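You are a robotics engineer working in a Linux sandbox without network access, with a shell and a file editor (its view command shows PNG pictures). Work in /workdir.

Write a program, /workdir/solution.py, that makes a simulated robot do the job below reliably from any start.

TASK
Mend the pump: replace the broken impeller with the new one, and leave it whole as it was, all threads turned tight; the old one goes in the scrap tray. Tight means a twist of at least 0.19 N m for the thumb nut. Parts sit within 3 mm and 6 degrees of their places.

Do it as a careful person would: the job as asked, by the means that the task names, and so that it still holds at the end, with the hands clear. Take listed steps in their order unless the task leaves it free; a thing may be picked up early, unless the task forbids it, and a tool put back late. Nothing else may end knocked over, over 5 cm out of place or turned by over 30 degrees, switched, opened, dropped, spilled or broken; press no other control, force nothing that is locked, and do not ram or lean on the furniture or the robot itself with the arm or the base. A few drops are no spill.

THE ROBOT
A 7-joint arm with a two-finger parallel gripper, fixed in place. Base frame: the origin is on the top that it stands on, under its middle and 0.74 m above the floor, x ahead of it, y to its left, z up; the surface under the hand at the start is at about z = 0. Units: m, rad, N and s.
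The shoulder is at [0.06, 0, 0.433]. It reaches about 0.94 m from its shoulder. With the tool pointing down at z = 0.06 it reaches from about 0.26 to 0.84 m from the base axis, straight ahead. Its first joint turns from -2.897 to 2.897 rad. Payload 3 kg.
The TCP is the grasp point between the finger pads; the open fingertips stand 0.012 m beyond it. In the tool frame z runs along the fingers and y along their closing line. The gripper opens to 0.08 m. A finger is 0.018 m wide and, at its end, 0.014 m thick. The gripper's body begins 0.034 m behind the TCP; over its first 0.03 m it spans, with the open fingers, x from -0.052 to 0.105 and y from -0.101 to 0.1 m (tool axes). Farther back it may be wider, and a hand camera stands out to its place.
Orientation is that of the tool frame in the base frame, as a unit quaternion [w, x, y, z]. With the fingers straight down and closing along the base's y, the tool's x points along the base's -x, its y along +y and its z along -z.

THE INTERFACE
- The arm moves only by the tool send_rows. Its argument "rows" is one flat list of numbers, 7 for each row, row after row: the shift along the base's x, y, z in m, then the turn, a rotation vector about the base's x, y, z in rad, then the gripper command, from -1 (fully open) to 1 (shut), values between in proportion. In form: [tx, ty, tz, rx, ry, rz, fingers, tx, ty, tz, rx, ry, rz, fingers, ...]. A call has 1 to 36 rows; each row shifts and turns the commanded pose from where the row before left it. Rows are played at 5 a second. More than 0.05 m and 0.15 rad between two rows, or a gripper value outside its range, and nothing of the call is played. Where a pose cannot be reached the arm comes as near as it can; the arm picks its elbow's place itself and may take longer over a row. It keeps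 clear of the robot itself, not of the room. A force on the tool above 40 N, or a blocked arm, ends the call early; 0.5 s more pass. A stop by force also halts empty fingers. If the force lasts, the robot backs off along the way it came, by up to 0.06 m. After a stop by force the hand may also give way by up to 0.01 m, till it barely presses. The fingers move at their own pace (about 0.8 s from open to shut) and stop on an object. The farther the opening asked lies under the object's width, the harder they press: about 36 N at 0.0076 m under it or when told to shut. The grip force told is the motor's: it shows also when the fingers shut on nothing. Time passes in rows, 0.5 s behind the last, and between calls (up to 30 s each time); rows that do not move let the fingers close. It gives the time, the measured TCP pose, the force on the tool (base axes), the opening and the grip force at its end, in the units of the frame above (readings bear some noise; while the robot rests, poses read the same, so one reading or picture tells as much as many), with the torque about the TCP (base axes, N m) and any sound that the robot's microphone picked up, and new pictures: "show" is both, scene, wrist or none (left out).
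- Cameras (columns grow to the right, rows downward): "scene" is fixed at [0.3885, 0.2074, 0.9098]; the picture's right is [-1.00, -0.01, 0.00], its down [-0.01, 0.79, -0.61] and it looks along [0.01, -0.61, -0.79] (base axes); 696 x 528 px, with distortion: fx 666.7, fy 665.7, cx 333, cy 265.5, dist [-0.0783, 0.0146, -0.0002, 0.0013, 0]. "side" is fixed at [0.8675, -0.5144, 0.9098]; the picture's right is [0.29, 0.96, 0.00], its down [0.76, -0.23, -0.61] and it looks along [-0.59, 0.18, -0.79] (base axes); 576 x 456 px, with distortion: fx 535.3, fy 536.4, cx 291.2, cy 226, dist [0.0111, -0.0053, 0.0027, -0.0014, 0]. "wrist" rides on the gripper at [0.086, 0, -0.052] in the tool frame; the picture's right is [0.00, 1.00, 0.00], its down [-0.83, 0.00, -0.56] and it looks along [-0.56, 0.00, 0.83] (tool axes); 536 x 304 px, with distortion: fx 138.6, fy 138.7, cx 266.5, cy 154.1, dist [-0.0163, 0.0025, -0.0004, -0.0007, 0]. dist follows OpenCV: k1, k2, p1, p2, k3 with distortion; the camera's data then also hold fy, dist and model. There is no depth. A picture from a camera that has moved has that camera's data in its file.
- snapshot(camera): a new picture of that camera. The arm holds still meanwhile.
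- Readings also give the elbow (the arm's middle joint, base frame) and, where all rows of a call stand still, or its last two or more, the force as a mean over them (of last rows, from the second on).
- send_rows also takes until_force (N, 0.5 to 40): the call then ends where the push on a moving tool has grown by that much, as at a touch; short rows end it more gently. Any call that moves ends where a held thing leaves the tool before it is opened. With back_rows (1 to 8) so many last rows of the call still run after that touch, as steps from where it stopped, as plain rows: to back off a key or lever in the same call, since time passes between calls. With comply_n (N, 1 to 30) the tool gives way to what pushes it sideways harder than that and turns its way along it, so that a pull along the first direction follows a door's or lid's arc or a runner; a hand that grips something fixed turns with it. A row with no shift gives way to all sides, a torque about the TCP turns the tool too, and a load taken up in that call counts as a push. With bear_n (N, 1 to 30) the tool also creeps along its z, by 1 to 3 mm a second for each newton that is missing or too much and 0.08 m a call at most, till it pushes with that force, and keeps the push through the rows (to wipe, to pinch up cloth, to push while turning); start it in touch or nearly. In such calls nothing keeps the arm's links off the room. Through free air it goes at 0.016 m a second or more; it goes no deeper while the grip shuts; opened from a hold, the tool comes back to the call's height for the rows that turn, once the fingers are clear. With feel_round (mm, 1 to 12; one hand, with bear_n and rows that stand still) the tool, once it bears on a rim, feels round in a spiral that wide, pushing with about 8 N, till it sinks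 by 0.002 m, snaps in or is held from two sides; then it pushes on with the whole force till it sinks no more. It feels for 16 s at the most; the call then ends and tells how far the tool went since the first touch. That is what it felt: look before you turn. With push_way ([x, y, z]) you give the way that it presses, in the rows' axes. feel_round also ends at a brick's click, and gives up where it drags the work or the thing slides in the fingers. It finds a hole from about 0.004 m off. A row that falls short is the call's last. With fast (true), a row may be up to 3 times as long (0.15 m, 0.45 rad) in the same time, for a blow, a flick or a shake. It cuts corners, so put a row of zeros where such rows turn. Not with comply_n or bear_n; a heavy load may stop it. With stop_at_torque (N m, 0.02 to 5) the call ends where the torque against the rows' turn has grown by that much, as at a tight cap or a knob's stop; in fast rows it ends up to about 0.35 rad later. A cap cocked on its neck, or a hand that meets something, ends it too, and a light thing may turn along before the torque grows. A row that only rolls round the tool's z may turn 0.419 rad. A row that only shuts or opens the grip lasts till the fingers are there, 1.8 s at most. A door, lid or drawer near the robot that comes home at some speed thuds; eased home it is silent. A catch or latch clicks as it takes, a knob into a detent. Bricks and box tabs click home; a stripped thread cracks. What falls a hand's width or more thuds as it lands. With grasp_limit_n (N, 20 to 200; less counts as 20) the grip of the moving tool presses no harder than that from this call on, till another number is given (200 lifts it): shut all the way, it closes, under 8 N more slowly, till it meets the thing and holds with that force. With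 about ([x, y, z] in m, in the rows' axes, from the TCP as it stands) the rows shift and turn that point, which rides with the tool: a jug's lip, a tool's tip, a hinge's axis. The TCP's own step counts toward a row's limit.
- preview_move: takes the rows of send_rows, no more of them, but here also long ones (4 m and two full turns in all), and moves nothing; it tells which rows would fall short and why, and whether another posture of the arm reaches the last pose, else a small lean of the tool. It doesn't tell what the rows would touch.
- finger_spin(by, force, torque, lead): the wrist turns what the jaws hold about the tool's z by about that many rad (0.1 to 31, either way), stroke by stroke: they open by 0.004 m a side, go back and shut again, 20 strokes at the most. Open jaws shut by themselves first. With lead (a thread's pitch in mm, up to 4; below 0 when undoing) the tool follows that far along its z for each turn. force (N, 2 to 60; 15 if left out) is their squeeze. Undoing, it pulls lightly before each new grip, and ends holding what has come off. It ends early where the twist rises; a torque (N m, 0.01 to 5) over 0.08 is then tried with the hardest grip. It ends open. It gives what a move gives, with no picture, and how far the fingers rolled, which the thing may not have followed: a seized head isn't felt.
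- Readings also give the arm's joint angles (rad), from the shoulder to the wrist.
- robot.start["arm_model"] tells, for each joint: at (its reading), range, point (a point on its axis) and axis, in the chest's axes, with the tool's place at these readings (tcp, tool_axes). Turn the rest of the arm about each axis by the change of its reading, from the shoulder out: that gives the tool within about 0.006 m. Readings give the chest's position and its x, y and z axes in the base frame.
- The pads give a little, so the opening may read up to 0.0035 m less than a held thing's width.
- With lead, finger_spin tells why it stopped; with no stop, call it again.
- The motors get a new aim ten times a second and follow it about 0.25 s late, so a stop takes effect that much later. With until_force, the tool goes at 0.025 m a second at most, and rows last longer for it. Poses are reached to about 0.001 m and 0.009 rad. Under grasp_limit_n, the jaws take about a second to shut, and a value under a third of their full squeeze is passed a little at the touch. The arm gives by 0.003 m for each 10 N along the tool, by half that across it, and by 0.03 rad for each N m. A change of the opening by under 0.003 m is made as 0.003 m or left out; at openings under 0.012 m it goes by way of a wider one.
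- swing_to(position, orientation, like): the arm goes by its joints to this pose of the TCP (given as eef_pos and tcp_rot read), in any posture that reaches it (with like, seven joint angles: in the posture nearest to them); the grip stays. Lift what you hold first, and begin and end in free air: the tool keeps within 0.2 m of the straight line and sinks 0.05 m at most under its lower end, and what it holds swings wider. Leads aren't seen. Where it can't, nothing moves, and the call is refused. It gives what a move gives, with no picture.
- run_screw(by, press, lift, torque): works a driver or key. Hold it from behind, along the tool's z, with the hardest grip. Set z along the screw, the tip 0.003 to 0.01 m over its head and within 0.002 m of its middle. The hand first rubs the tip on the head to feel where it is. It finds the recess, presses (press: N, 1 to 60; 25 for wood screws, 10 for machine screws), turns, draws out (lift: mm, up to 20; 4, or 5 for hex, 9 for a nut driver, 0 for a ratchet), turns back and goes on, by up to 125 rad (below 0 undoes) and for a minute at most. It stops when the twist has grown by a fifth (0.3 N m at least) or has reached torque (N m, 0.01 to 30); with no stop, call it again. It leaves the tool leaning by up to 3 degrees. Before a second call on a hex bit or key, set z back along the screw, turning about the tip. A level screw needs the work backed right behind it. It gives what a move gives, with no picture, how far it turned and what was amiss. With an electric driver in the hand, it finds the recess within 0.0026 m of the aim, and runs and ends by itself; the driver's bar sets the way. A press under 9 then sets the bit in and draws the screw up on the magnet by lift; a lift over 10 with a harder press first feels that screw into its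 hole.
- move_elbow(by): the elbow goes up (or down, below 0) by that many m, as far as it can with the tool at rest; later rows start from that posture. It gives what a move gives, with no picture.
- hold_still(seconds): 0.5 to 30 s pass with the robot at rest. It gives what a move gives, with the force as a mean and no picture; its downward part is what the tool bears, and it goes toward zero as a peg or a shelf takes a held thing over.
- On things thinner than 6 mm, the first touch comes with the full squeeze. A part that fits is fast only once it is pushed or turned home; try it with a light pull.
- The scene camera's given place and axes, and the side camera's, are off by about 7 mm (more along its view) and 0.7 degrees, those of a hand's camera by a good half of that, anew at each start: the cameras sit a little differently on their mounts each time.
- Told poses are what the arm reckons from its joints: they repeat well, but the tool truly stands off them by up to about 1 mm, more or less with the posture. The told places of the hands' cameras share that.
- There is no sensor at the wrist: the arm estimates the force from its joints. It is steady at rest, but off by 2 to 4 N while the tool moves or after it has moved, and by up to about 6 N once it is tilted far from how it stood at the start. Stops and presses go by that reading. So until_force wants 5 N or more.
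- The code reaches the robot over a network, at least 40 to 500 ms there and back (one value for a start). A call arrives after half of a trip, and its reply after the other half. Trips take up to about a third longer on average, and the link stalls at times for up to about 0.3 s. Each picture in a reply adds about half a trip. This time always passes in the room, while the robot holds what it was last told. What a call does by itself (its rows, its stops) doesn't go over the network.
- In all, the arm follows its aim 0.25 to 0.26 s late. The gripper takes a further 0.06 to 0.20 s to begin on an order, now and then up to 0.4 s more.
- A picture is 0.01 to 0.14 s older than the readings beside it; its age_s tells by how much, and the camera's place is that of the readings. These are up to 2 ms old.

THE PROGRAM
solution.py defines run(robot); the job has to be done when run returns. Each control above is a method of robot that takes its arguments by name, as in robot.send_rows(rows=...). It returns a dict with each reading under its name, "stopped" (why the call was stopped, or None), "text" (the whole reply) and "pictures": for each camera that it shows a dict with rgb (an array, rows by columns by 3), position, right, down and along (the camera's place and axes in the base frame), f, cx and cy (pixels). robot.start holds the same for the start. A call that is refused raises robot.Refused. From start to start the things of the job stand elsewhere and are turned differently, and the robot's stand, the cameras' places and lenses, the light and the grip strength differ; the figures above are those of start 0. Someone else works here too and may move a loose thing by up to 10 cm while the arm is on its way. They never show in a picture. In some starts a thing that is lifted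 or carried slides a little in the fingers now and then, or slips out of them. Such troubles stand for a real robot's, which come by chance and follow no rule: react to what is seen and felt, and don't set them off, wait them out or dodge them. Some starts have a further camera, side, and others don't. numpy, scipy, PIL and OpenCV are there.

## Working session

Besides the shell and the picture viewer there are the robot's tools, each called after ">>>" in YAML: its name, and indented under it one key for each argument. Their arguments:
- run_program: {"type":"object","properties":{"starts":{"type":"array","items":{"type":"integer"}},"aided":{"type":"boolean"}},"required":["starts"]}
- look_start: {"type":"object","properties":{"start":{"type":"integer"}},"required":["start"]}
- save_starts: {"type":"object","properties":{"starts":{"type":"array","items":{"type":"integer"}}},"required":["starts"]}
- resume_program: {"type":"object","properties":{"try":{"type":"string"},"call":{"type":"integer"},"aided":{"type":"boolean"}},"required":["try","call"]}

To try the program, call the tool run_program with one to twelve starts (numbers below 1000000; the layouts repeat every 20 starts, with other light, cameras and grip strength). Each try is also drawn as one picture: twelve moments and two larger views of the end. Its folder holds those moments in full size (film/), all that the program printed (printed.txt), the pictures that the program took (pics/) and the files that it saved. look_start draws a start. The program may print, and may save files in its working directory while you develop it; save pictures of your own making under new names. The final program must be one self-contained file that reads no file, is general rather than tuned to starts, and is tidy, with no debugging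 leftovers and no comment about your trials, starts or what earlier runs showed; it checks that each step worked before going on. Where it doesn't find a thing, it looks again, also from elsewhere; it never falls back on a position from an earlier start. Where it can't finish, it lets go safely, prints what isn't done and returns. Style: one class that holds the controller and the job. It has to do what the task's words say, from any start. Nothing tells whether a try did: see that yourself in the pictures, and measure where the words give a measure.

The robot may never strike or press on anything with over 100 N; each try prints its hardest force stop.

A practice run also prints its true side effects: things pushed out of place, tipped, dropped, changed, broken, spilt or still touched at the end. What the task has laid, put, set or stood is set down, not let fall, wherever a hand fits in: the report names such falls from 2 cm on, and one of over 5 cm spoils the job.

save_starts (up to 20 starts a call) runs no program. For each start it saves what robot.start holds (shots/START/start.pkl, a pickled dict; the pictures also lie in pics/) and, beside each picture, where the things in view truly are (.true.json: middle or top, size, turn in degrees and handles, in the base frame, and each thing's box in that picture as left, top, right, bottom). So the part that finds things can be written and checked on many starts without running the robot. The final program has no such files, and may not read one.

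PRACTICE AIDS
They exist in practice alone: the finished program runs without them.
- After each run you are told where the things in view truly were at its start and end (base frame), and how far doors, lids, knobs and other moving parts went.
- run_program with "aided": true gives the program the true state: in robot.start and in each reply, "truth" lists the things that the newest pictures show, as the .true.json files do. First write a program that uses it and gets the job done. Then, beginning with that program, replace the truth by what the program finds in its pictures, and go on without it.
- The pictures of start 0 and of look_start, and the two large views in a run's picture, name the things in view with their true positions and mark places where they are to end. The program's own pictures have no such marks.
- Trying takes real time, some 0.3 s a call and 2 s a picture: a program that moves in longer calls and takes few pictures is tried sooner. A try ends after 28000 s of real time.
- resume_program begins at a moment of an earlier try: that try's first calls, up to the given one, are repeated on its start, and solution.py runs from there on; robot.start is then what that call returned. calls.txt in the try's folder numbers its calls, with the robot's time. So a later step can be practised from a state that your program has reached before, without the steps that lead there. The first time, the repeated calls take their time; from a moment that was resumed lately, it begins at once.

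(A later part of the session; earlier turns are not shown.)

>>> run_program:
  starts: [43,47,49,56,72,73,74,75,76,77,78,79]
  aided: true

```text
start 43: the program ran to its end; ended at 1377 s after 670 calls; force stops 0; side effects: none; picture: runs/026_start43/film.png
truly, at the start (base frame, m): new impeller middle [0.189, 0.413, 0.013], turned 115.0 degrees; pump housing middle [0.351, 0.498, 0.09], turned -135.0 degrees; thumb nut middle [0.399, 0.526, 0.091], turned -135.0 degrees; thumb nut middle [0.322, 0.45, 0.091], turned -135.0 degrees; scrap top [0.107, 0.321, 0.004], turned -147.0 degrees; scrap tray middle [0.107, 0.321, 0.013], turned -147.0 degrees
truly, at the end (base frame, m): new impeller middle [0.361, 0.488, 0.077], turned 42.0 degrees; pump housing middle [0.351, 0.497, 0.09], turned -135.0 degrees; thumb nut middle [0.399, 0.526, 0.091], turned -40.0 degrees; thumb nut middle [0.322, 0.45, 0.091], turned 179.0 degrees; broken impeller middle [0.108, 0.328, 0.017], turned -4.0 degrees; scrap top [0.107, 0.321, 0.004], turned -147.0 degrees; leaflet middle [0.649, 0.264, 0.133], turned -141.0 degrees
Mishap: the thumb nut slipped out of the fingers.
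Mishap: the thumb nut slipped out of the fingers.
Mishap: the thumb nut slipped out of the fingers.
Mishap: the housing slipped out of the fingers.
Mishap: the housing slipped out of the fingers.
Mishap: the housing slipped out of the fingers.
Mishap: the thumb nut is not where it was.
Mishap: the thumb nut slipped out of the fingers.
Mishap: the thumb nut slipped out of the fingers.
Mishap: the thumb nut slipped out of the fingers.
The pump is mended.

start 47: the program ran to its end; ended at 1553 s after 638 calls; force stops 0; side effects: none; picture: runs/026_start47/film.png
truly, at the start (base frame, m): new impeller middle [0.553, -0.228, 0.013], turned -51.0 degrees; pump housing middle [0.5, -0.096, 0.09], turned 180.0 degrees; thumb nut middle [0.554, -0.11, 0.091], turned 180.0 degrees; thumb nut middle [0.446, -0.11, 0.091], turned 180.0 degrees; scrap top [0.252, -0.105, 0.004], turned 44.0 degrees; leaflet middle [0.306, -0.483, 0.133], turned 179.0 degrees; scrap tray middle [0.252, -0.105, 0.013], turned 44.0 degrees
truly, at the end (base frame, m): new impeller middle [0.5, -0.11, 0.077], turned -91.0 degrees; pump housing middle [0.499, -0.097, 0.09], turned 180.0 degrees; thumb nut middle [0.554, -0.11, 0.091], turned -126.0 degrees; thumb nut middle [0.446, -0.11, 0.091], turned 111.0 degrees; broken impeller middle [0.258, -0.107, 0.017], turned -70.0 degrees; scrap top [0.252, -0.105, 0.004], turned 44.0 degrees; scrap tray middle [0.252, -0.105, 0.013], turned 44.0 degrees
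Mishap: the thumb nut slipped out of the fingers.
Mishap: the thumb nut slipped out of the fingers.
Mishap: the thumb nut slipped out of the fingers.
Mishap: the thumb nut slipped out of the fingers.
Mishap: the thumb nut slipped out of the fingers.
Mishap: the thumb nut slipped out of the fingers.
Mishap: the thumb nut slipped out of the fingers.
Mishap: the thumb nut slipped out of the fingers.
The pump is mended.

start 49: the program ran to its end; ended at 1292 s after 614 calls; force stops 0; side effects: none; picture: runs/026_start49/film.png
truly, at the start (base frame, m): new impeller middle [0.302, -0.535, 0.013], turned 169.0 degrees; pump housing middle [0.392, -0.457, 0.09], turned 135.0 degrees; thumb nut middle [0.42, -0.505, 0.091], turned 135.0 degrees; thumb nut middle [0.344, -0.429, 0.091], turned 135.0 degrees; scrap top [0.175, -0.397, 0.004], turned 136.0 degrees; scrap tray middle [0.175, -0.397, 0.013], turned 136.0 degrees; leaflet middle [0.077, -0.595, 0.133], turned 126.0 degrees
truly, at the end (base frame, m): new impeller middle [0.381, -0.467, 0.077], turned 138.0 degrees; pump housing middle [0.392, -0.457, 0.09], turned 135.0 degrees; thumb nut middle [0.42, -0.505, 0.091], turned 92.0 degrees; thumb nut middle [0.344, -0.429, 0.091], turned -131.0 degrees; broken impeller middle [0.177, -0.405, 0.017], turned 106.0 degrees; scrap top [0.175, -0.397, 0.004], turned 136.0 degrees; scrap tray middle [0.175, -0.397, 0.013], turned 136.0 degrees; leaflet middle [0.077, -0.595, 0.133], turned 126.0 degrees
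Mishap: the thumb nut slipped out of the fingers.
Mishap: the thumb nut slipped out of the fingers.
Mishap: the thumb nut slipped out of the fingers.
Mishap: the thumb nut slipped out of the fingers.
Mishap: the housing slipped out of the fingers.
Mishap: the thumb nut is not where it was.
The pump is mended.

start 56: the program ran to its end; ended at 1220 s after 659 calls; force stops 0; side effects: none; picture: runs/026_start56/film.png
truly, at the start (base frame, m): new impeller middle [0.124, -0.259, 0.013], turned -104.0 degrees; pump housing middle [0.18, -0.457, 0.09], turned 135.0 degrees; thumb nut middle [0.208, -0.505, 0.091], turned 135.0 degrees; thumb nut middle [0.132, -0.429, 0.091], turned 135.0 degrees; scrap top [0.02, -0.34, 0.004], turned -6.0 degrees; scrap tray middle [0.02, -0.34, 0.013], turned -6.0 degrees
truly, at the end (base frame, m): new impeller middle [0.17, -0.467, 0.077], turned -130.0 degrees; pump housing middle [0.18, -0.457, 0.09], turned 134.0 degrees; thumb nut middle [0.208, -0.505, 0.091], turned -179.0 degrees; thumb nut middle [0.132, -0.429, 0.091], turned -47.0 degrees; broken impeller middle [0.017, -0.347, 0.017], turned 106.0 degrees; scrap top [0.02, -0.34, 0.004], turned -6.0 degrees; leaflet middle [-0.018, -0.727, 0.133], turned 127.0 degrees; scrap tray middle [0.02, -0.34, 0.013], turned -6.0 degrees
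Mishap: the thumb nut slipped out of the fingers.
Mishap: the thumb nut slipped out of the fingers.
Mishap: the thumb nut slipped out of the fingers.
Mishap: the thumb nut slipped out of the fingers.
Mishap: the thumb nut slipped out of the fingers.
Mishap: the thumb nut is not where it was.
The pump is mended.

start 72: the program ran to its end; ended at 1361 s after 587 calls; force stops 1, the hardest at 40 N; side effects: dp worn was dropped, not set down; picture: runs/026_start72/film.png
truly, at the start (base frame, m): new impeller middle [0.437, -0.363, 0.013], turned 32.0 degrees; pump housing middle [0.392, -0.457, 0.09], turned 135.0 degrees; thumb nut middle [0.42, -0.505, 0.091], turned 135.0 degrees; thumb nut middle [0.344, -0.429, 0.091], turned 135.0 degrees; scrap top [0.238, -0.23, 0.004], turned 107.0 degrees
truly, at the end (base frame, m): new impeller middle [0.382, -0.467, 0.077], turned 49.0 degrees; pump housing middle [0.392, -0.458, 0.09], turned 135.0 degrees; thumb nut middle [0.42, -0.505, 0.091], turned 135.0 degrees; thumb nut middle [0.344, -0.429, 0.091], turned -77.0 degrees; broken impeller middle [0.243, -0.237, 0.017], turned -33.0 degrees; scrap top [0.238, -0.23, 0.004], turned 107.0 degrees; leaflet middle [0.109, -0.577, 0.133], turned 126.0 degrees; scrap tray middle [0.238, -0.23, 0.013], turned 107.0 degrees
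Mishap: the thumb nut slipped out of the fingers.
Mishap: the broken impeller slipped out of the fingers.
Mishap: the arm was stopped in row 1: the force on the tool passed its limit at 40 N (the readings are from after the stop); the commanded pose is now the measured one.
Mishap: the broken impeller is not between the fingers.
Mishap: the thumb nut slipped out of the fingers.
Mishap: the thumb nut slipped out of the fingers.
Mishap: the thumb nut slipped out of the fingers.
Mishap: the thumb nut slipped out of the fingers.
Mishap: the thumb nut slipped out of the fingers.
The pump is mended.

start 73: the program ran to its end; ended at 1124 s after 550 calls; force stops 1, the hardest at 50 N; side effects: dp worn was dropped, not set down; picture: runs/026_start73/film.png
truly, at the start (base frame, m): new impeller middle [0.348, -0.521, 0.013], turned 111.0 degrees; pump housing middle [0.427, -0.421, 0.09], turned 135.0 degrees; thumb nut middle [0.455, -0.47, 0.091], turned 135.0 degrees; thumb nut middle [0.379, -0.393, 0.091], turned 135.0 degrees; scrap top [0.305, -0.254, 0.004], turned 160.0 degrees; scrap tray middle [0.305, -0.254, 0.013], turned 160.0 degrees
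truly, at the end (base frame, m): new impeller middle [0.418, -0.431, 0.077], turned -134.0 degrees; pump housing middle [0.427, -0.422, 0.09], turned 135.0 degrees; thumb nut middle [0.455, -0.47, 0.091], turned 155.0 degrees; thumb nut middle [0.379, -0.393, 0.091], turned 46.0 degrees; broken impeller middle [0.308, -0.259, 0.017], turned 22.0 degrees; scrap top [0.304, -0.254, 0.004], turned 160.0 degrees; leaflet middle [0.249, -0.639, 0.133], turned 131.0 degrees; scrap tray middle [0.304, -0.254, 0.013], turned 160.0 degrees
Mishap: the broken impeller slipped out of the fingers.
Mishap: the broken impeller is not where it was.
Mishap: the broken impeller is not where it was.
Mishap: the arm was stopped in row 1: the force on the tool passed its limit at 50 N (the readings are from after the stop); the commanded pose is now the measured one.
Mishap: the broken impeller slipped out of the fingers.
Mishap: the broken impeller slipped out of the fingers.
Mishap: the broken impeller cannot be reached.
Mishap: the broken impeller slipped out of the fingers.
Mishap: the housing slipped out of the fingers.
The pump is mended.

start 74: the program ran to its end; ended at 1107 s after 508 calls; force stops 0; side effects: none; picture: runs/026_start74/film.png
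truly, at the start (base frame, m): new impeller middle [0.296, -0.018, 0.013], turned 46.0 degrees; pump housing middle [0.45, -0.146, 0.09], turned 180.0 degrees; thumb nut middle [0.504, -0.16, 0.091], turned 180.0 degrees; thumb nut middle [0.396, -0.16, 0.091], turned 180.0 degrees; broken impeller middle [0.45, -0.16, 0.077], turned 180.0 degrees; scrap top [0.255, -0.196, 0.004], turned 134.0 degrees; leaflet middle [0.394, -0.487, 0.133], turned 163.0 degrees; scrap tray middle [0.255, -0.196, 0.013], turned 134.0 degrees
truly, at the end (base frame, m): new impeller middle [0.45, -0.161, 0.077], turned 4.0 degrees; pump housing middle [0.45, -0.146, 0.09], turned 180.0 degrees; thumb nut middle [0.504, -0.16, 0.091], turned 6.0 degrees; thumb nut middle [0.396, -0.16, 0.091], turned 9.0 degrees; broken impeller middle [0.261, -0.204, 0.017], turned 163.0 degrees; scrap top [0.255, -0.196, 0.004], turned 134.0 degrees; scrap tray middle [0.255, -0.196, 0.013], turned 134.0 degrees; leaflet middle [0.394, -0.487, 0.133], turned 163.0 degrees
Mishap: the thumb nut slipped out of the fingers.
Mishap: the thumb nut slipped out of the fingers.
Mishap: the thumb nut slipped out of the fingers.
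Mishap: the thumb nut slipped out of the fingers.
Mishap: the new impeller slipped out of the fingers.
The pump is mended.

start 75: the program ran to its end; ended at 1221 s after 620 calls; force stops 0; side effects: none; picture: runs/026_start75/film.png
truly, at the start (base frame, m): new impeller middle [0.465, 0.27, 0.013], turned -172.0 degrees; pump housing middle [0.6, 0.204, 0.09], turned 180.0 degrees; thumb nut middle [0.654, 0.19, 0.091], turned 180.0 degrees; thumb nut middle [0.546, 0.19, 0.091], turned 180.0 degrees; scrap top [0.248, 0.219, 0.004], turned -169.0 degrees; scrap tray middle [0.248, 0.219, 0.013], turned -169.0 degrees
truly, at the end (base frame, m): new impeller middle [0.601, 0.19, 0.077], turned 180.0 degrees; pump housing middle [0.601, 0.203, 0.09], turned 180.0 degrees; thumb nut middle [0.654, 0.19, 0.091], turned 13.0 degrees; thumb nut middle [0.546, 0.19, 0.091], turned 57.0 degrees; broken impeller middle [0.253, 0.225, 0.017], turned -148.0 degrees; scrap top [0.247, 0.22, 0.004], turned -169.0 degrees; leaflet middle [0.497, -0.065, 0.133], turned 172.0 degrees
Mishap: the thumb nut slipped out of the fingers.
Mishap: the thumb nut slipped out of the fingers.
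Mishap: the thumb nut slipped out of the fingers.
Mishap: the thumb nut slipped out of the fingers.
Mishap: the thumb nut slipped out of the fingers.
Mishap: the thumb nut slipped out of the fingers.
Mishap: the broken impeller slipped out of the fingers.
Mishap: the broken impeller slipped out of the fingers.
The pump is mended.

start 76: the program ran to its end; ended at 979 s after 499 calls; force stops 0; side effects: none; picture: runs/026_start76/film.png
truly, at the start (base frame, m): new impeller middle [0.124, -0.259, 0.013], turned -104.0 degrees; pump housing middle [0.18, -0.457, 0.09], turned 135.0 degrees; thumb nut middle [0.208, -0.505, 0.091], turned 135.0 degrees; thumb nut middle [0.132, -0.429, 0.091], turned 135.0 degrees; broken impeller middle [0.17, -0.467, 0.077], turned 135.0 degrees; scrap top [0.02, -0.34, 0.004], turned -6.0 degrees; scrap tray middle [0.02, -0.34, 0.013], turned -6.0 degrees
truly, at the end (base frame, m): new impeller middle [0.169, -0.467, 0.077], turned -140.0 degrees; pump housing middle [0.179, -0.457, 0.09], turned 135.0 degrees; thumb nut middle [0.208, -0.505, 0.091], turned -131.0 degrees; thumb nut middle [0.132, -0.429, 0.091], turned 56.0 degrees; broken impeller middle [0.018, -0.347, 0.017], turned 104.0 degrees; scrap top [0.02, -0.34, 0.004], turned -6.0 degrees; leaflet middle [-0.018, -0.727, 0.133], turned 127.0 degrees; scrap tray middle [0.02, -0.34, 0.013], turned -6.0 degrees
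Mishap: the thumb nut slipped out of the fingers.
Mishap: the thumb nut slipped out of the fingers.
Mishap: the thumb nut slipped out of the fingers.
Mishap: the thumb nut slipped out of the fingers.
Mishap: the thumb nut slipped out of the fingers.
The pump is mended.

start 77: the program ran to its end; ended at 967 s after 498 calls; force stops 0; side effects: dp worn was dropped, not set down; picture: runs/026_start77/film.png
truly, at the start (base frame, m): new impeller middle [0.349, -0.206, 0.013], turned 8.0 degrees; pump housing middle [0.55, -0.146, 0.09], turned -180.0 degrees; thumb nut middle [0.604, -0.16, 0.091], turned -180.0 degrees; thumb nut middle [0.496, -0.16, 0.091], turned -180.0 degrees; scrap top [0.278, -0.097, 0.004], turned -9.0 degrees; scrap tray middle [0.278, -0.097, 0.013], turned -9.0 degrees
truly, at the end (base frame, m): new impeller middle [0.55, -0.16, 0.077], turned 81.0 degrees; pump housing middle [0.551, -0.147, 0.09], turned 180.0 degrees; thumb nut middle [0.604, -0.16, 0.091], turned 134.0 degrees; thumb nut middle [0.496, -0.16, 0.091], turned 95.0 degrees; broken impeller middle [0.281, -0.1, 0.017], turned -120.0 degrees; scrap top [0.277, -0.096, 0.004], turned -9.0 degrees; leaflet middle [0.386, -0.459, 0.133], turned 174.0 degrees; scrap tray middle [0.277, -0.096, 0.013], turned -9.0 degrees
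Mishap: the housing slipped out of the fingers.
Mishap: the broken impeller slipped out of the fingers.
Mishap: the broken impeller slipped out of the fingers.
Mishap: the broken impeller slipped out of the fingers.
Mishap: the new impeller slipped out of the fingers.
The pump is mended.

start 78: the program ran to its end; ended at 1476 s after 527 calls; force stops 0; side effects: dp worn was dropped, not set down; picture: runs/026_start78/film.png
truly, at the start (base frame, m): new impeller middle [0.308, -0.338, 0.013], turned 32.0 degrees; pump housing middle [0.392, -0.457, 0.09], turned 135.0 degrees; thumb nut middle [0.42, -0.505, 0.091], turned 135.0 degrees; thumb nut middle [0.344, -0.429, 0.091], turned 135.0 degrees; scrap top [0.262, -0.158, 0.004], turned 149.0 degrees; scrap tray middle [0.262, -0.158, 0.013], turned 149.0 degrees
truly, at the end (base frame, m): new impeller middle [0.258, -0.298, 0.013], turned -50.0 degrees; pump housing middle [0.596, -0.394, 0.03], turned 106.0 degrees; thumb nut middle [0.212, -0.397, 0.025], turned 86.0 degrees; thumb nut middle [0.462, -0.328, 0.025], turned 112.0 degrees; broken impeller middle [0.274, -0.322, 0.012], turned -31.0 degrees; scrap top [0.262, -0.158, 0.004], turned 149.0 degrees; scrap tray middle [0.262, -0.158, 0.013], turned 149.0 degrees; leaflet middle [0.097, -0.676, 0.133], turned 123.0 degrees
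Mishap: the broken impeller slipped out of the fingers.
Mishap: the broken impeller is nowhere to be seen.
Mishap: the broken impeller is nowhere to be seen.
Not done: scrap the broken impeller, refit the new impeller, refit the housing, tighten the thumb nut, tighten the thumb nut.

start 79: the program ran to its end; ended at 1161 s after 523 calls; force stops 0; side effects: none; picture: runs/026_start79/film.png
truly, at the start (base frame, m): new impeller middle [0.295, -0.368, 0.013], turned 50.0 degrees; pump housing middle [0.321, -0.528, 0.09], turned 135.0 degrees; thumb nut middle [0.349, -0.576, 0.091], turned 135.0 degrees; thumb nut middle [0.273, -0.499, 0.091], turned 135.0 degrees; scrap top [0.153, -0.223, 0.004], turned 133.0 degrees; scrap tray middle [0.153, -0.223, 0.013], turned 133.0 degrees
truly, at the end (base frame, m): new impeller middle [0.312, -0.537, 0.077], turned 45.0 degrees; pump housing middle [0.32, -0.527, 0.09], turned 135.0 degrees; thumb nut middle [0.349, -0.576, 0.091], turned -120.0 degrees; thumb nut middle [0.273, -0.499, 0.091], turned 61.0 degrees; broken impeller middle [0.155, -0.231, 0.017], turned 166.0 degrees; scrap top [0.153, -0.223, 0.004], turned 133.0 degrees; leaflet middle [0.052, -0.678, 0.133], turned 116.0 degrees
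Mishap: the thumb nut slipped out of the fingers.
Mishap: the thumb nut slipped out of the fingers.
Mishap: the thumb nut slipped out of the fingers.
Mishap: the housing slipped out of the fingers.
Mishap: the broken impeller slipped out of the fingers.
Mishap: the broken impeller slipped out of the fingers.
The pump is mended.
```

```bash
cd /workdir; for s in 72 73; do echo == $s; awk '/^> scrap/{p=1} /^> refit new/{p=0} p' runs/026_start$s/log.txt | grep -v "snap\|settle\|clumps\|fit \[" | sed 's/ q=\[[^]]*\]//' | cut -c1-170 | head -120; done
```

```text
== 72
> scrap broken impeller
#180 send10  t=391.8 p=[0.3822, -0.4663, 0.1377] y=180 pi=0 F=[-0.2, 1.1, 1.9] Tz=0.18 gap=0.029 
#181 send1  t=393.1 p=[0.3827, -0.466, 0.1221] y=180 pi=0 F=[-0.2, 0.9, 2.0] Tz=0.07 gap=0.029 
#182 send10 {'until_force': 6} t=396.0 p=[0.3822, -0.4657, 0.0919] y=180 pi=-0 F=[-0.8, 1.3, 0.8] Tz=0.23 gap=0.029 
#183 send1  t=397.8 p=[0.3823, -0.4662, 0.0923] y=180 pi=-0 F=[-0.7, 1.5, 0.3] Tz=0.21 gap=0.0139 
#184 send6 {'until_force': 15} t=400.0 p=[0.3823, -0.4657, 0.1219] y=180 pi=-0 F=[0.6, 0.7, 0.5] Tz=-0.09 gap=0.0139 
INJECT broken impeller
#185 send21  t=405.8 p=[0.2422, -0.2377, 0.1932] y=183 pi=1 F=[0.2, 0.6, 0.9] Tz=0.24 gap=0.0259 heard: thud
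#186 send1  t=407.5 p=[0.243, -0.238, 0.2129] y=183 pi=1 F=[-0.1, 0.9, 0.3] Tz=0.27 gap=0.0 
#187 send1  t=408.6 p=[0.243, -0.238, 0.2129] y=183 pi=1 F=[-0.1, 0.9, 0.2] Tz=0.28 gap=0.0 
! scrap broken impeller the broken impeller slipped out of the fingers
> back_off 
#188 send1  t=410.1 p=[0.243, -0.238, 0.2128] y=183 pi=1 F=[0.0, 0.9, 0.3] Tz=0.27 gap=0.03 
> scrap broken impeller
> hunt broken impeller
> examine broken impeller
#192 send24  t=420.2 p=[0.2499, -0.2276, 0.0721] y=56 pi=-0 F=[-0.7, 0.8, 0.5] Tz=0.11 gap=0.0799 
#194 send19  t=426.2 p=[0.2524, -0.2284, 0.0731] y=176 pi=0 F=[-1.8, -0.4, 0.5] Tz=-0.04 gap=0.0799 
#196 send19  t=432.2 p=[0.2504, -0.2279, 0.0725] y=296 pi=-0 F=[-0.3, 0.2, 1.3] Tz=0.11 gap=0.0799 
#197 move0 {'by': 0.3} t=433.6 p=[0.2504, -0.228, 0.0726] y=296 pi=-0 F=[-0.7, -0.2, 1.2] Tz=0.16 gap=0.0799 out of reach, approached as far as the arm can: row 1
      tumbled 0.5 (0.2334,-0.2083,0.0042,139.7) tilt 0
      truth [('new impeller', [0.437, -0.363, 0.013], 0), ('broken impeller', [0.233, -0.209, 0.017], 0)]
> set_right broken impeller
#199 move0 {'by': 0.3} t=454.9 p=[0.2502, -0.228, 0.0726] y=296 pi=-0 F=[-0.4, -0.6, 0.7] Tz=0.16 gap=0.0799 out of reach, approached as far as the arm can: row 1
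#200 send22  t=460.4 p=[0.2337, -0.2096, 0.0717] y=156 pi=0 F=[0.1, 0.8, 1.2] Tz=0.27 gap=0.0288 
#201 send17 {'until_force': 6} t=464.7 p=[0.2331, -0.208, 0.0227] y=156 pi=0 F=[-0.5, 1.2, 0.7] Tz=0.09 gap=0.0288 
#202 send1  t=466.1 p=[0.2335, -0.2082, 0.0242] y=156 pi=0 F=[-0.5, 0.9, 0.8] Tz=-0.08 gap=0.0149 stops so far: 1, the hardest at 40 N|stopped in row 1: the force on the 
! set_right broken impeller the arm was stopped in row 1: the force on the tool passed its limit at 40 N (the readings are from after the stop); the commanded pose is now
! scrap broken impeller the arm was stopped in row 1: the force on the tool passed its limit at 40 N (the readings are from after the stop); the commanded pose is now the
> back_off 
#203 send1  t=467.3 p=[0.2335, -0.2083, 0.0242] y=156 pi=0 F=[-0.7, 1.4, 2.9] Tz=-0.09 gap=0.0149 stops so far: 1, the hardest at 40 N
#204 send7  t=469.7 p=[0.2335, -0.2074, 0.1596] y=156 pi=0 F=[0.0, 0.5, -0.1] Tz=-0.01 gap=0.0142 stops so far: 1, the hardest at 40 N
> scrap broken impeller
> set_right broken impeller
#205 send8  t=477.7 p=[0.2346, -0.2098, 0.0724] y=126 pi=-0 F=[-0.9, 0.3, 1.9] Tz=0.12 gap=0.0281 heard: thud|stops so far: 1, the hardest at 40 N
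#206 send17 {'until_force': 6} t=482.1 p=[0.2324, -0.2079, 0.0217] y=126 pi=-0 F=[-0.3, 0.6, 1.9] Tz=0.18 gap=0.0281 stops so far: 1, the hardest at 40 N
#207 send1  t=483.4 p=[0.2325, -0.2079, 0.0222] y=126 pi=-0 F=[-0.1, 0.7, 3.9] Tz=0.14 gap=0.0187 stops so far: 1, the hardest at 40 N
#208 send1  t=484.8 p=[0.2323, -0.2081, 0.0208] y=126 pi=-0 F=[0.0, 0.6, 1.6] Tz=0.09 gap=0.0307 stops so far: 1, the hardest at 40 N
! set_right broken impeller the broken impeller is not between the fingers
! scrap broken impeller the broken impeller is not between the fingers
> back_off 
#209 send1  t=485.9 p=[0.2323, -0.208, 0.0208] y=126 pi=-0 F=[0.0, 0.5, 1.7] Tz=0.09 gap=0.0307 stops so far: 1, the hardest at 40 N
#210 send7  t=488.3 p=[0.2325, -0.208, 0.1605] y=126 pi=-0 F=[-1.0, 0.1, 1.1] Tz=0.04 gap=0.0307 stops so far: 1, the hardest at 40 N
> scrap broken impeller
> hunt broken impeller
#211 send2  t=489.6 p=[0.2325, -0.2078, 0.2005] y=126 pi=-0 F=[-0.3, 0.1, 0.2] Tz=-0.02 gap=0.0307 stops so far: 1, the hardest at 40 N
> examine broken impeller
#215 send16  t=498.4 p=[0.2385, -0.1982, 0.0723] y=48 pi=0 F=[-2.0, 0.1, 0.1] Tz=0.18 gap=0.0799 stops so far: 1, the hardest at 40 N
#217 send19  t=504.5 p=[0.2384, -0.1985, 0.0719] y=168 pi=0 F=[-1.9, 0.1, 0.5] Tz=0.18 gap=0.0799 stops so far: 1, the hardest at 40 N
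#219 send19  t=510.5 p=[0.2383, -0.1987, 0.0724] y=287 pi=0 F=[-1.1, 0.0, 0.7] Tz=0.25 gap=0.0799 stops so far: 1, the hardest at 40 N
      tumbled 0.54 (0.2302,-0.2032,0.0040,-57.8) tilt 0
      truth [('new impeller', [0.437, -0.363, 0.013], 0), ('broken impeller', [0.23, -0.204, 0.017], 0)]
> set_right broken impeller
#221 send5  t=535.8 p=[0.2315, -0.2039, 0.0719] y=312 pi=-0 F=[-1.8, 1.0, 0.8] Tz=0.15 gap=0.0276 stops so far: 1, the hardest at 40 N
#222 move0 {'by': 0.3} t=537.4 p=[0.2312, -0.204, 0.072] y=312 pi=-0 F=[-2.2, 0.2, 0.4] Tz=-0.01 gap=0.0276 out of reach, approached as far as the arm can: row 1|stops so
#223 send17 {'until_force': 6} t=541.8 p=[0.2298, -0.2036, 0.0231] y=313 pi=0 F=[-0.6, 0.4, 1.3] Tz=0.15 gap=0.0276 stops so far: 1, the hardest at 40 N
#224 send1  t=543.2 p=[0.2295, -0.204, 0.0261] y=313 pi=-0 F=[-0.8, -0.6, 11.8] Tz=-0.04 gap=0.0142 stops so far: 1, the hardest at 40 N
#225 send6 {'until_force': 15} t=545.3 p=[0.2295, -0.2035, 0.053] y=313 pi=-0 F=[0.1, 0.8, 0.1] Tz=0.03 gap=0.0142 stops so far: 1, the hardest at 40 N
#226 send3  t=547.0 p=[0.2296, -0.2042, 0.0999] y=313 pi=-1 F=[-0.5, 1.6, 1.4] Tz=-0.03 gap=0.0142 stops so far: 1, the hardest at 40 N
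> put_down 
> feel_in_hand 
      true in hand [-1.  0. 10.] tilt 4
      in_hand [-0.6 -0.  22. ] [-0.02  0.   -1.  ]
      true in hand [-1.  0. 10.] tilt 4
      true in hand [-1.  0. 10.] tilt 4
      true in hand [-1.  0. 10.] tilt 4
#231 send24  t=556.6 p=[0.2429, -0.3657, 0.0417] y=169 pi=-1 F=[-0.4, 0.0, 2.5] Tz=0.04 gap=0.0142 stops so far: 1, the hardest at 40 N
#232 send1  t=557.8 p=[0.2419, -0.3667, 0.0347] y=169 pi=-1 F=[-0.3, 0.9, 2.2] Tz=0.1 gap=0.0142 stops so far: 1, the hardest at 40 N
#233 send7 {'until_force': 6} t=560.0 p=[0.2418, -0.3668, 0.0221] y=169 pi=-1 F=[-1.4, 1.2, 2.5] Tz=0.17 gap=0.0142 stops so far: 1, the hardest at 40 N|stopped in row 6:
#234 send3 {'until_force': 6} t=561.4 p=[0.2419, -0.3669, 0.0221] y=169 pi=-1 F=[-1.6, 0.7, 2.6] Tz=0.14 gap=0.0142 stops so far: 1, the hardest at 40 N|stopped in row 2:
#235 send1  t=563.0 p=[0.2418, -0.3668, 0.022] y=169 pi=-1 F=[-1.6, 0.9, 1.6] Tz=0.14 gap=0.0302 stops so far: 1, the hardest at 40 N
#236 send3  t=564.6 p=[0.2412, -0.3661, 0.0672] y=169 pi=-1 F=[0.3, -0.2, 1.1] Tz=0.15 gap=0.0302 stops so far: 1, the hardest at 40 N
> pick_up broken impeller
#238 send4  t=568.1 p=[0.2434, -0.3669, 0.0734] y=151 pi=0 F=[-0.7, 0.7, 0.4] Tz=0.17 gap=0.0382 stops so far: 1, the hardest at 40 N
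#240 send2  t=570.7 p=[0.2442, -0.3668, 0.0733] y=156 pi=0 F=[-1.2, 0.0, 1.2] Tz=0.08 gap=0.0382 stops so far: 1, the hardest at 40 N
#241 send1  t=571.9 p=[0.2428, -0.3665, 0.0586] y=156 pi=0 F=[-0.1, 0.6, 1.6] Tz=0.26 gap=0.0382 stops so far: 1, the hardest at 40 N
#242 send11 {'until_force': 6} t=575.0 p=[0.2444, -0.3671, 0.0284] y=156 pi=-0 F=[-1.1, 0.9, 1.6] Tz=0.23 gap=0.0382 stops so far: 1, the hardest at 40 N
> confirm broken impeller
      refine 0.52 [ 1.  -0.1 -0.5] (0.2445,-0.3669,-0.0005,128.4) tilt 0
      refine 0.53 [ 0.9 -0.1 -0.4] (0.2444,-0.3670,-0.0004,144.7) tilt 0
      refine 0.5 [ 0.9 -0.2 -0.4] (0.2444,-0.3670,-0.0004,172.5) tilt 0
      refine 0.45 [ 0.9 -0.2 -0.4] (0.2444,-0.3670,-0.0004,-165.3) tilt 0
      refine 0.45 [ 0.8 -0.2 -0.4] (0.2443,-0.3670,-0.0004,-139.0) tilt 1
      refine 0.46 [ 1.  -0.2 -0.5] (0.2445,-0.3670,-0.0005,-125.9) tilt 0
      refine 0.46 [ 1.  -0.2 -0.4] (0.2445,-0.3670,-0.0004,-98.5) tilt 0
      refine 0.43 [ 0.9 -0.  -0.3] (0.2443,-0.3668,-0.0003,-83.6) tilt 0
#244 send1  t=578.3 p=[0.2444, -0.367, 0.0284] y=156 pi=-0 F=[-1.3, 1.2, 1.8] Tz=0.23 gap=0.0132 stops so far: 1, the hardest at 40 N
#245 send4 {'until_force': 15} t=580.0 p=[0.244, -0.3667, 0.049] y=156 pi=-0 F=[-1.0, 1.0, -0.7] Tz=0.02 gap=0.0132 stops so far: 1, the hardest at 40 N
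#246 send11  t=583.7 p=[0.2439, -0.2369, 0.113] y=167 pi=-0 F=[-1.0, 0.4, 1.9] Tz=0.1 gap=0.0132 stops so far: 1, the hardest at 40 N
      true in hand [ 1. -0. 16.] tilt 0
> feel_in_hand 
      true in hand [ 1. -0. 16.] tilt 0
      in_hand [ 0.8  0.1 29.2] [-0.01 -0.01 -1.  ]
#249 send3  t=587.4 p=[0.2438, -0.238, 0.0725] y=167 pi=-0 F=[-1.3, 0.5, 1.9] Tz=0.07 gap=0.0132 stops so far: 1, the hardest at 40 N
      true in hand [ 1. -0. 15.] tilt 0
#251 send1  t=589.8 p=[0.2439, -0.2371, 0.0452] y=167 pi=-0 F=[-1.4, 0.7, 1.7] Tz=0.11 gap=0.0132 stops so far: 1, the hardest at 40 N
#252 send7 {'until_force': 6} t=592.0 p=[0.2441, -0.2374, 0.0325] y=167 pi=-0 F=[-0.8, 1.0, 2.2] Tz=0.09 gap=0.0132 stops so far: 1, the hardest at 40 N|stopped in row 6:
#253 send3 {'until_force': 6} t=593.5 p=[0.244, -0.2375, 0.0325] y=167 pi=-0 F=[-0.8, 0.4, 2.2] Tz=0.16 gap=0.0132 stops so far: 1, the hardest at 40 N|stopped in row 2: 
#254 send1  t=594.8 p=[0.2441, -0.2375, 0.0324] y=167 pi=-0 F=[-0.8, 0.5, 2.1] Tz=0.17 gap=0.0293 stops so far: 1, the hardest at 40 N
#255 send3  t=596.3 p=[0.2439, -0.2373, 0.0772] y=167 pi=-0 F=[0.4, 0.4, -0.2] Tz=0.12 gap=0.0293 stops so far: 1, the hardest at 40 N
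> confirm broken impeller
      refine 0.53 [-0.   0.6  0.8] (0.2432,-0.2366,0.0041,146.4) tilt 0
      refine 0.47 [-0.1  0.7  0.8] (0.2432,-0.2366,0.0042,156.2) tilt 0
      refine 0.45 [-0.1  0.6  0.9] (0.2432,-0.2366,0.0042,-177.9) tilt 0
      refine 0.42 [-0.2  0.5  0.8] (0.2431,-0.2367,0.0042,-150.0) tilt 0
      refine 0.46 [-0.1  0.6  0.6] (0.2432,-0.2367,0.0040,-130.7) tilt 0
      refine 0.43 [0.1 0.6 0.6] (0.2433,-0.2367,0.0039,-113.1) tilt 0
      refine 0.45 [-0.1  0.6  0.8] (0.2432,-0.2367,0.0041,-84.0) tilt 0
      refine 0.46 [-0.2  0.8  1. ] (0.2431,-0.2365,0.0044,-73.3) tilt 0
== 73
> scrap broken impeller
#153 send10  t=266.4 p=[0.4181, -0.4306, 0.1371] y=180 pi=-0 F=[0.9, 1.7, 0.3] Tz=0.09 gap=0.0293 
#154 send1  t=267.3 p=[0.4189, -0.4299, 0.1225] y=180 pi=0 F=[1.2, 0.3, 0.4] Tz=0.0 gap=0.0293 
#155 send11 {'until_force': 6} t=270.1 p=[0.4183, -0.4296, 0.0928] y=180 pi=0 F=[-0.9, 0.4, -1.0] Tz=-0.01 gap=0.0293 
#156 send1  t=271.3 p=[0.4183, -0.4301, 0.0931] y=180 pi=0 F=[-0.3, -2.3, -1.4] Tz=-0.01 gap=0.0141 
#157 send6 {'until_force': 15} t=273.1 p=[0.4176, -0.4295, 0.1229] y=180 pi=-0 F=[1.2, 0.6, -0.4] Tz=0.05 gap=0.0141 
INJECT broken impeller
#158 send17  t=277.6 p=[0.3123, -0.2597, 0.1945] y=174 pi=9 F=[1.1, 0.3, -0.3] Tz=0.04 gap=0.026 heard: thud
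#159 send1  t=279.0 p=[0.3126, -0.2595, 0.2141] y=174 pi=9 F=[0.3, 0.5, 0.2] Tz=-0.14 gap=0.0 
#160 send1  t=279.8 p=[0.3126, -0.2595, 0.214] y=174 pi=9 F=[0.2, 0.5, 0.1] Tz=-0.12 gap=0.0 
! scrap broken impeller the broken impeller slipped out of the fingers
> back_off 
#161 send1  t=281.0 p=[0.3126, -0.2595, 0.214] y=174 pi=9 F=[0.2, 0.5, 0.1] Tz=-0.14 gap=0.0299 
> scrap broken impeller
> hunt broken impeller
> examine broken impeller
#165 send3  t=285.1 p=[0.312, -0.2594, 0.214] y=174 pi=0 F=[1.2, 0.9, 0.1] Tz=0.03 gap=0.0796 
#166 send22  t=290.2 p=[0.3085, -0.2462, 0.073] y=63 pi=-0 F=[1.1, 0.6, -0.6] Tz=-0.13 gap=0.0796 
#168 send19  t=295.5 p=[0.309, -0.2464, 0.0722] y=183 pi=0 F=[0.9, -0.3, 0.2] Tz=0.04 gap=0.0796 
#169 move0 {'by': 0.3} t=297.1 p=[0.3092, -0.2461, 0.0722] y=183 pi=0 F=[0.3, -0.1, 0.0] Tz=0.18 gap=0.0796 out of reach, approached as far as the arm can: row 1
#171 send19  t=302.2 p=[0.3076, -0.2458, 0.0714] y=303 pi=-0 F=[1.1, 0.1, -0.6] Tz=0.11 gap=0.0796 
#172 move0 {'by': 0.3} t=303.7 p=[0.3074, -0.2458, 0.0715] y=303 pi=-0 F=[1.6, 1.0, -0.9] Tz=0.07 gap=0.0796 out of reach, approached as far as the arm can: row 1
      tumbled 0.47 (0.3060,-0.2553,0.0038,128.3) tilt 0
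      truth [('new impeller', [0.348, -0.521, 0.013], 0), ('broken impeller', [0.305, -0.257, 0.017], 0)]
> pick_up broken impeller
#174 send14  t=324.5 p=[0.3061, -0.2553, 0.0739] y=218 pi=0 F=[-0.3, 0.7, -0.4] Tz=0.05 gap=0.0378 
! pick_up broken impeller the broken impeller is not where it was
! scrap broken impeller the broken impeller is not where it was
> back_off 
#176 send1  t=325.7 p=[0.3061, -0.2554, 0.0739] y=218 pi=0 F=[-0.2, 0.8, -0.4] Tz=0.05 gap=0.0378 
#177 send5  t=327.4 p=[0.306, -0.255, 0.1602] y=218 pi=0 F=[0.4, 0.3, -0.4] Tz=-0.01 gap=0.0378 
> scrap broken impeller
> hunt broken impeller
#178 send2  t=328.5 p=[0.3058, -0.2549, 0.2001] y=218 pi=0 F=[-0.1, -0.6, -0.5] Tz=-0.09 gap=0.0378 
> examine broken impeller
#182 send29  t=337.8 p=[0.3159, -0.2552, 0.0725] y=50 pi=0 F=[0.1, 0.2, 0.8] Tz=0.09 gap=0.0796 
#184 send19  t=342.8 p=[0.3166, -0.2553, 0.0723] y=171 pi=0 F=[0.3, -1.3, 0.0] Tz=0.13 gap=0.0796 
#185 move0 {'by': 0.3} t=344.5 p=[0.3166, -0.2553, 0.0722] y=171 pi=0 F=[0.1, -0.9, 0.5] Tz=0.06 gap=0.0796 out of reach, approached as far as the arm can: row 1
#187 send19  t=349.7 p=[0.3164, -0.2552, 0.072] y=290 pi=0 F=[-0.4, 0.8, -0.2] Tz=-0.05 gap=0.0796 
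#188 move0 {'by': 0.3} t=351.1 p=[0.3162, -0.2553, 0.0723] y=290 pi=-0 F=[0.8, 0.9, -0.2] Tz=0.08 gap=0.0796 out of reach, approached as far as the arm can: row 1
      tumbled 0.45 (0.3060,-0.2555,0.0037,127.6) tilt 0
      truth [('new impeller', [0.348, -0.521, 0.013], 0), ('broken impeller', [0.305, -0.257, 0.017], 0)]
> pick_up broken impeller
#190 send12  t=371.4 p=[0.3061, -0.2554, 0.0738] y=217 pi=0 F=[0.8, 0.6, -0.3] Tz=0.08 gap=0.0381 
! pick_up broken impeller the broken impeller is not where it was
! scrap broken impeller the broken impeller is not where it was
> back_off 
#192 send1  t=372.7 p=[0.3061, -0.2554, 0.0738] y=217 pi=0 F=[0.9, 0.6, -0.3] Tz=0.07 gap=0.0381 
#193 send5  t=374.3 p=[0.3056, -0.2545, 0.1595] y=217 pi=0 F=[-0.4, 0.2, -1.7] Tz=-0.07 gap=0.0381 
> scrap broken impeller
> hunt broken impeller
#194 send3  t=375.6 p=[0.3056, -0.2553, 0.2001] y=217 pi=-0 F=[0.4, 0.1, -0.4] Tz=0.18 gap=0.0381 
> examine broken impeller
#198 send30  t=385.4 p=[0.3167, -0.2555, 0.0724] y=42 pi=0 F=[0.4, -1.0, 0.2] Tz=0.28 gap=0.0799 
#200 send18  t=390.4 p=[0.3164, -0.2552, 0.0723] y=163 pi=-0 F=[0.3, 0.8, 0.0] Tz=0.02 gap=0.0799 
#201 move0 {'by': 0.3} t=392.1 p=[0.3162, -0.2552, 0.0723] y=162 pi=-0 F=[-0.1, 0.9, 0.7] Tz=-0.14 gap=0.0799 out of reach, approached as far as the arm can: row 1
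#203 send19  t=397.3 p=[0.3166, -0.2551, 0.0727] y=283 pi=0 F=[0.7, -0.1, -0.5] Tz=0.02 gap=0.0799 
#204 move0 {'by': 0.3} t=399.0 p=[0.3166, -0.2553, 0.0726] y=282 pi=0 F=[-0.3, 0.6, 0.0] Tz=0.05 gap=0.0799 out of reach, approached as far as the arm can: row 1
      tumbled 0.48 (0.3059,-0.2555,0.0041,-50.8) tilt 0
      truth [('new impeller', [0.348, -0.521, 0.013], 0), ('broken impeller', [0.305, -0.257, 0.017], 0)]
> set_right broken impeller
#206 send4  t=419.5 p=[0.3055, -0.2557, 0.0717] y=298 pi=0 F=[1.0, 0.8, 1.1] Tz=-0.01 gap=0.0282 
#207 send17 {'until_force': 6} t=423.5 p=[0.3058, -0.2556, 0.023] y=298 pi=-0 F=[1.6, 0.3, 0.5] Tz=0.08 gap=0.0282 
#208 send1  t=424.6 p=[0.306, -0.2555, 0.026] y=298 pi=-0 F=[-0.7, 1.8, 5.5] Tz=0.09 gap=0.0143 stops so far: 1, the hardest at 50 N|stopped in row 1: the force on the to
! set_right broken impeller the arm was stopped in row 1: the force on the tool passed its limit at 50 N (the readings are from after the stop); the commanded pose is now
! scrap broken impeller the arm was stopped in row 1: the force on the tool passed its limit at 50 N (the readings are from after the stop); the commanded pose is now the
> back_off 
#209 send1  t=425.4 p=[0.3062, -0.2555, 0.026] y=298 pi=-0 F=[0.0, 1.0, 7.4] Tz=-0.02 gap=0.0143 stops so far: 1, the hardest at 50 N
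#210 send7  t=427.5 p=[0.3059, -0.2556, 0.158] y=298 pi=-0 F=[0.9, 0.5, -0.4] Tz=0.03 gap=0.0143 stops so far: 1, the hardest at 50 N
> scrap broken impeller
> set_right broken impeller
#211 send30  t=437.4 p=[0.3065, -0.2554, 0.0714] y=118 pi=-0 F=[0.3, 1.1, 0.7] Tz=0.06 gap=0.0282 heard: thud|stops so far: 1, the hardest at 50 N
#212 send17 {'until_force': 6} t=441.5 p=[0.3065, -0.2553, 0.023] y=118 pi=0 F=[0.7, 1.5, -0.1] Tz=0.1 gap=0.0282 stops so far: 1, the hardest at 50 N
#213 send1  t=442.5 p=[0.3062, -0.2557, 0.0243] y=118 pi=0 F=[1.6, 1.9, 3.9] Tz=-0.01 gap=0.0147 stops so far: 1, the hardest at 50 N
#214 send6 {'until_force': 15} t=444.3 p=[0.3056, -0.2554, 0.0527] y=118 pi=0 F=[0.5, 0.6, -0.8] Tz=-0.17 gap=0.0147 stops so far: 1, the hardest at 50 N
#215 send3  t=445.5 p=[0.306, -0.2552, 0.1002] y=118 pi=-0 F=[0.5, 0.7, -0.7] Tz=0.17 gap=0.0147 stops so far: 1, the hardest at 50 N
> put_down 
> feel_in_hand 
      true in hand [0. 0. 7.] tilt 1
      in_hand [ 0.3  0.  20.4] [-0. -0. -1.]
      true in hand [0. 0. 8.] tilt 1
      true in hand [0. 0. 8.] tilt 1
      true in hand [0. 0. 8.] tilt 1
INJECT broken impeller
#220 send20  t=452.4 p=[0.3808, -0.2586, 0.1559] y=209 pi=31 F=[2.0, -0.4, -0.5] Tz=0.18 gap=0.0268 stops so far: 1, the hardest at 50 N
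#221 send1  t=453.7 p=[0.3806, -0.2585, 0.1759] y=209 pi=31 F=[1.6, -0.7, -1.6] Tz=-0.02 gap=0.0 stops so far: 1, the hardest at 50 N
#222 send1  t=454.5 p=[0.3806, -0.2585, 0.1759] y=209 pi=31 F=[1.6, -0.6, -1.6] Tz=-0.02 gap=0.0 stops so far: 1, the hardest at 50 N
! put_down  the broken impeller slipped out of the fingers
! set_right broken impeller the broken impeller slipped out of the fingers
! scrap broken impeller the broken impeller slipped out of the fingers
> back_off 
#223 send1  t=455.7 p=[0.3806, -0.2585, 0.1758] y=209 pi=31 F=[1.7, -0.6, -1.6] Tz=-0.01 gap=0.031 stops so far: 1, the hardest at 50 N
> scrap broken impeller
> hunt broken impeller
#224 send2  t=456.7 p=[0.3808, -0.2583, 0.2] y=209 pi=31 F=[1.5, 0.6, -0.5] Tz=0.1 gap=0.031 stops so far: 1, the hardest at 50 N
> examine broken impeller
#228 send6  t=461.2 p=[0.3804, -0.2585, 0.2005] y=209 pi=0 F=[0.5, 0.9, -0.3] Tz=0.06 gap=0.0799 stops so far: 1, the hardest at 50 N
#229 send27  t=467.4 p=[0.4407, -0.3113, 0.0721] y=57 pi=1 F=[0.4, 0.3, -0.5] Tz=0.08 gap=0.0799 stops so far: 1, the hardest at 50 N
#231 send19  t=472.6 p=[0.4405, -0.3109, 0.0724] y=176 pi=-0 F=[0.8, 0.0, -0.5] Tz=0.15 gap=0.0799 stops so far: 1, the hardest at 50 N
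#233 send18  t=477.6 p=[0.4409, -0.3113, 0.0723] y=296 pi=0 F=[0.1, 0.9, 0.0] Tz=0.11 gap=0.0799 stops so far: 1, the hardest at 50 N
      tumbled 0.39 (0.4261,-0.3162,0.0173,174.4) tilt 116
      truth [('new impeller', [0.348, -0.521, 0.013], 0), ('broken impeller', [0.424, -0.306, 0.012], 117)]
> set_right broken impeller
#235 send30  t=507.7 p=[0.4264, -0.2968, 0.0874] y=101 pi=0 F=[1.0, 0.2, -0.4] Tz=0.11 gap=0.0539 stops so far: 1, the hardest at 50 N
#236 send2  t=508.7 p=[0.4241, -0.2956, 0.0685] y=94 pi=0 F=[-0.8, 0.8, 0.2] Tz=0.14 gap=0.0539 stops so far: 1, the hardest at 50 N
#237 send4  t=510.1 p=[0.4245, -0.2951, 0.0686] y=95 pi=-15 F=[0.0, 0.3, -0.6] Tz=0.22 gap=0.0539 stops so far: 1, the hardest at 50 N
#238 send17 {'until_force': 6} t=514.2 p=[0.4257, -0.3096, 0.0196] y=95 pi=-15 F=[1.0, 0.3, 1.5] Tz=-0.13 gap=0.0539 stops so far: 1, the hardest at 50 N
#239 send1  t=515.9 p=[0.4262, -0.3092, 0.0197] y=95 pi=-15 F=[0.9, -0.7, 3.4] Tz=0.01 gap=0.0367 stops so far: 1, the hardest at 50 N
#240 send6 {'until_force': 15} t=517.7 p=[0.4257, -0.3053, 0.0478] y=95 pi=-15 F=[-0.3, 0.7, 0.1] Tz=0.01 gap=0.0367 stops so far: 1, the hardest at 50 N
#241 send3  t=519.0 p=[0.4255, -0.3059, 0.1003] y=95 pi=-15 F=[0.4, 0.2, -0.3] Tz=0.1 gap=0.0367 stops so far: 1, the hardest at 50 N
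> put_down 
> feel_in_hand 
      true in hand [ 5. -0.  7.] tilt 117
      in_hand [-6.5 -0.   4.8] [0.98 0.   0.2 ]
      true in hand [5. 1. 7.] tilt 117
      true in hand [5. 1. 7.] tilt 117
      true in hand [5. 1. 7.] tilt 117
#246 send4  t=522.4 p=[0.4259, -0.305, 0.1011] y=95 pi=-0 F=[0.6, 0.3, -0.9] Tz=0.03 gap=0.0367 stops so far: 1, the hardest at 50 N
INJECT broken impeller
#247 send23  t=528.4 p=[0.1995, -0.3355, 0.2935] y=64 pi=-10 F=[0.0, 1.0, -1.0] Tz=-0.06 gap=0.0486 heard: thud|stops so far: 1, the hardest at 50 N
```

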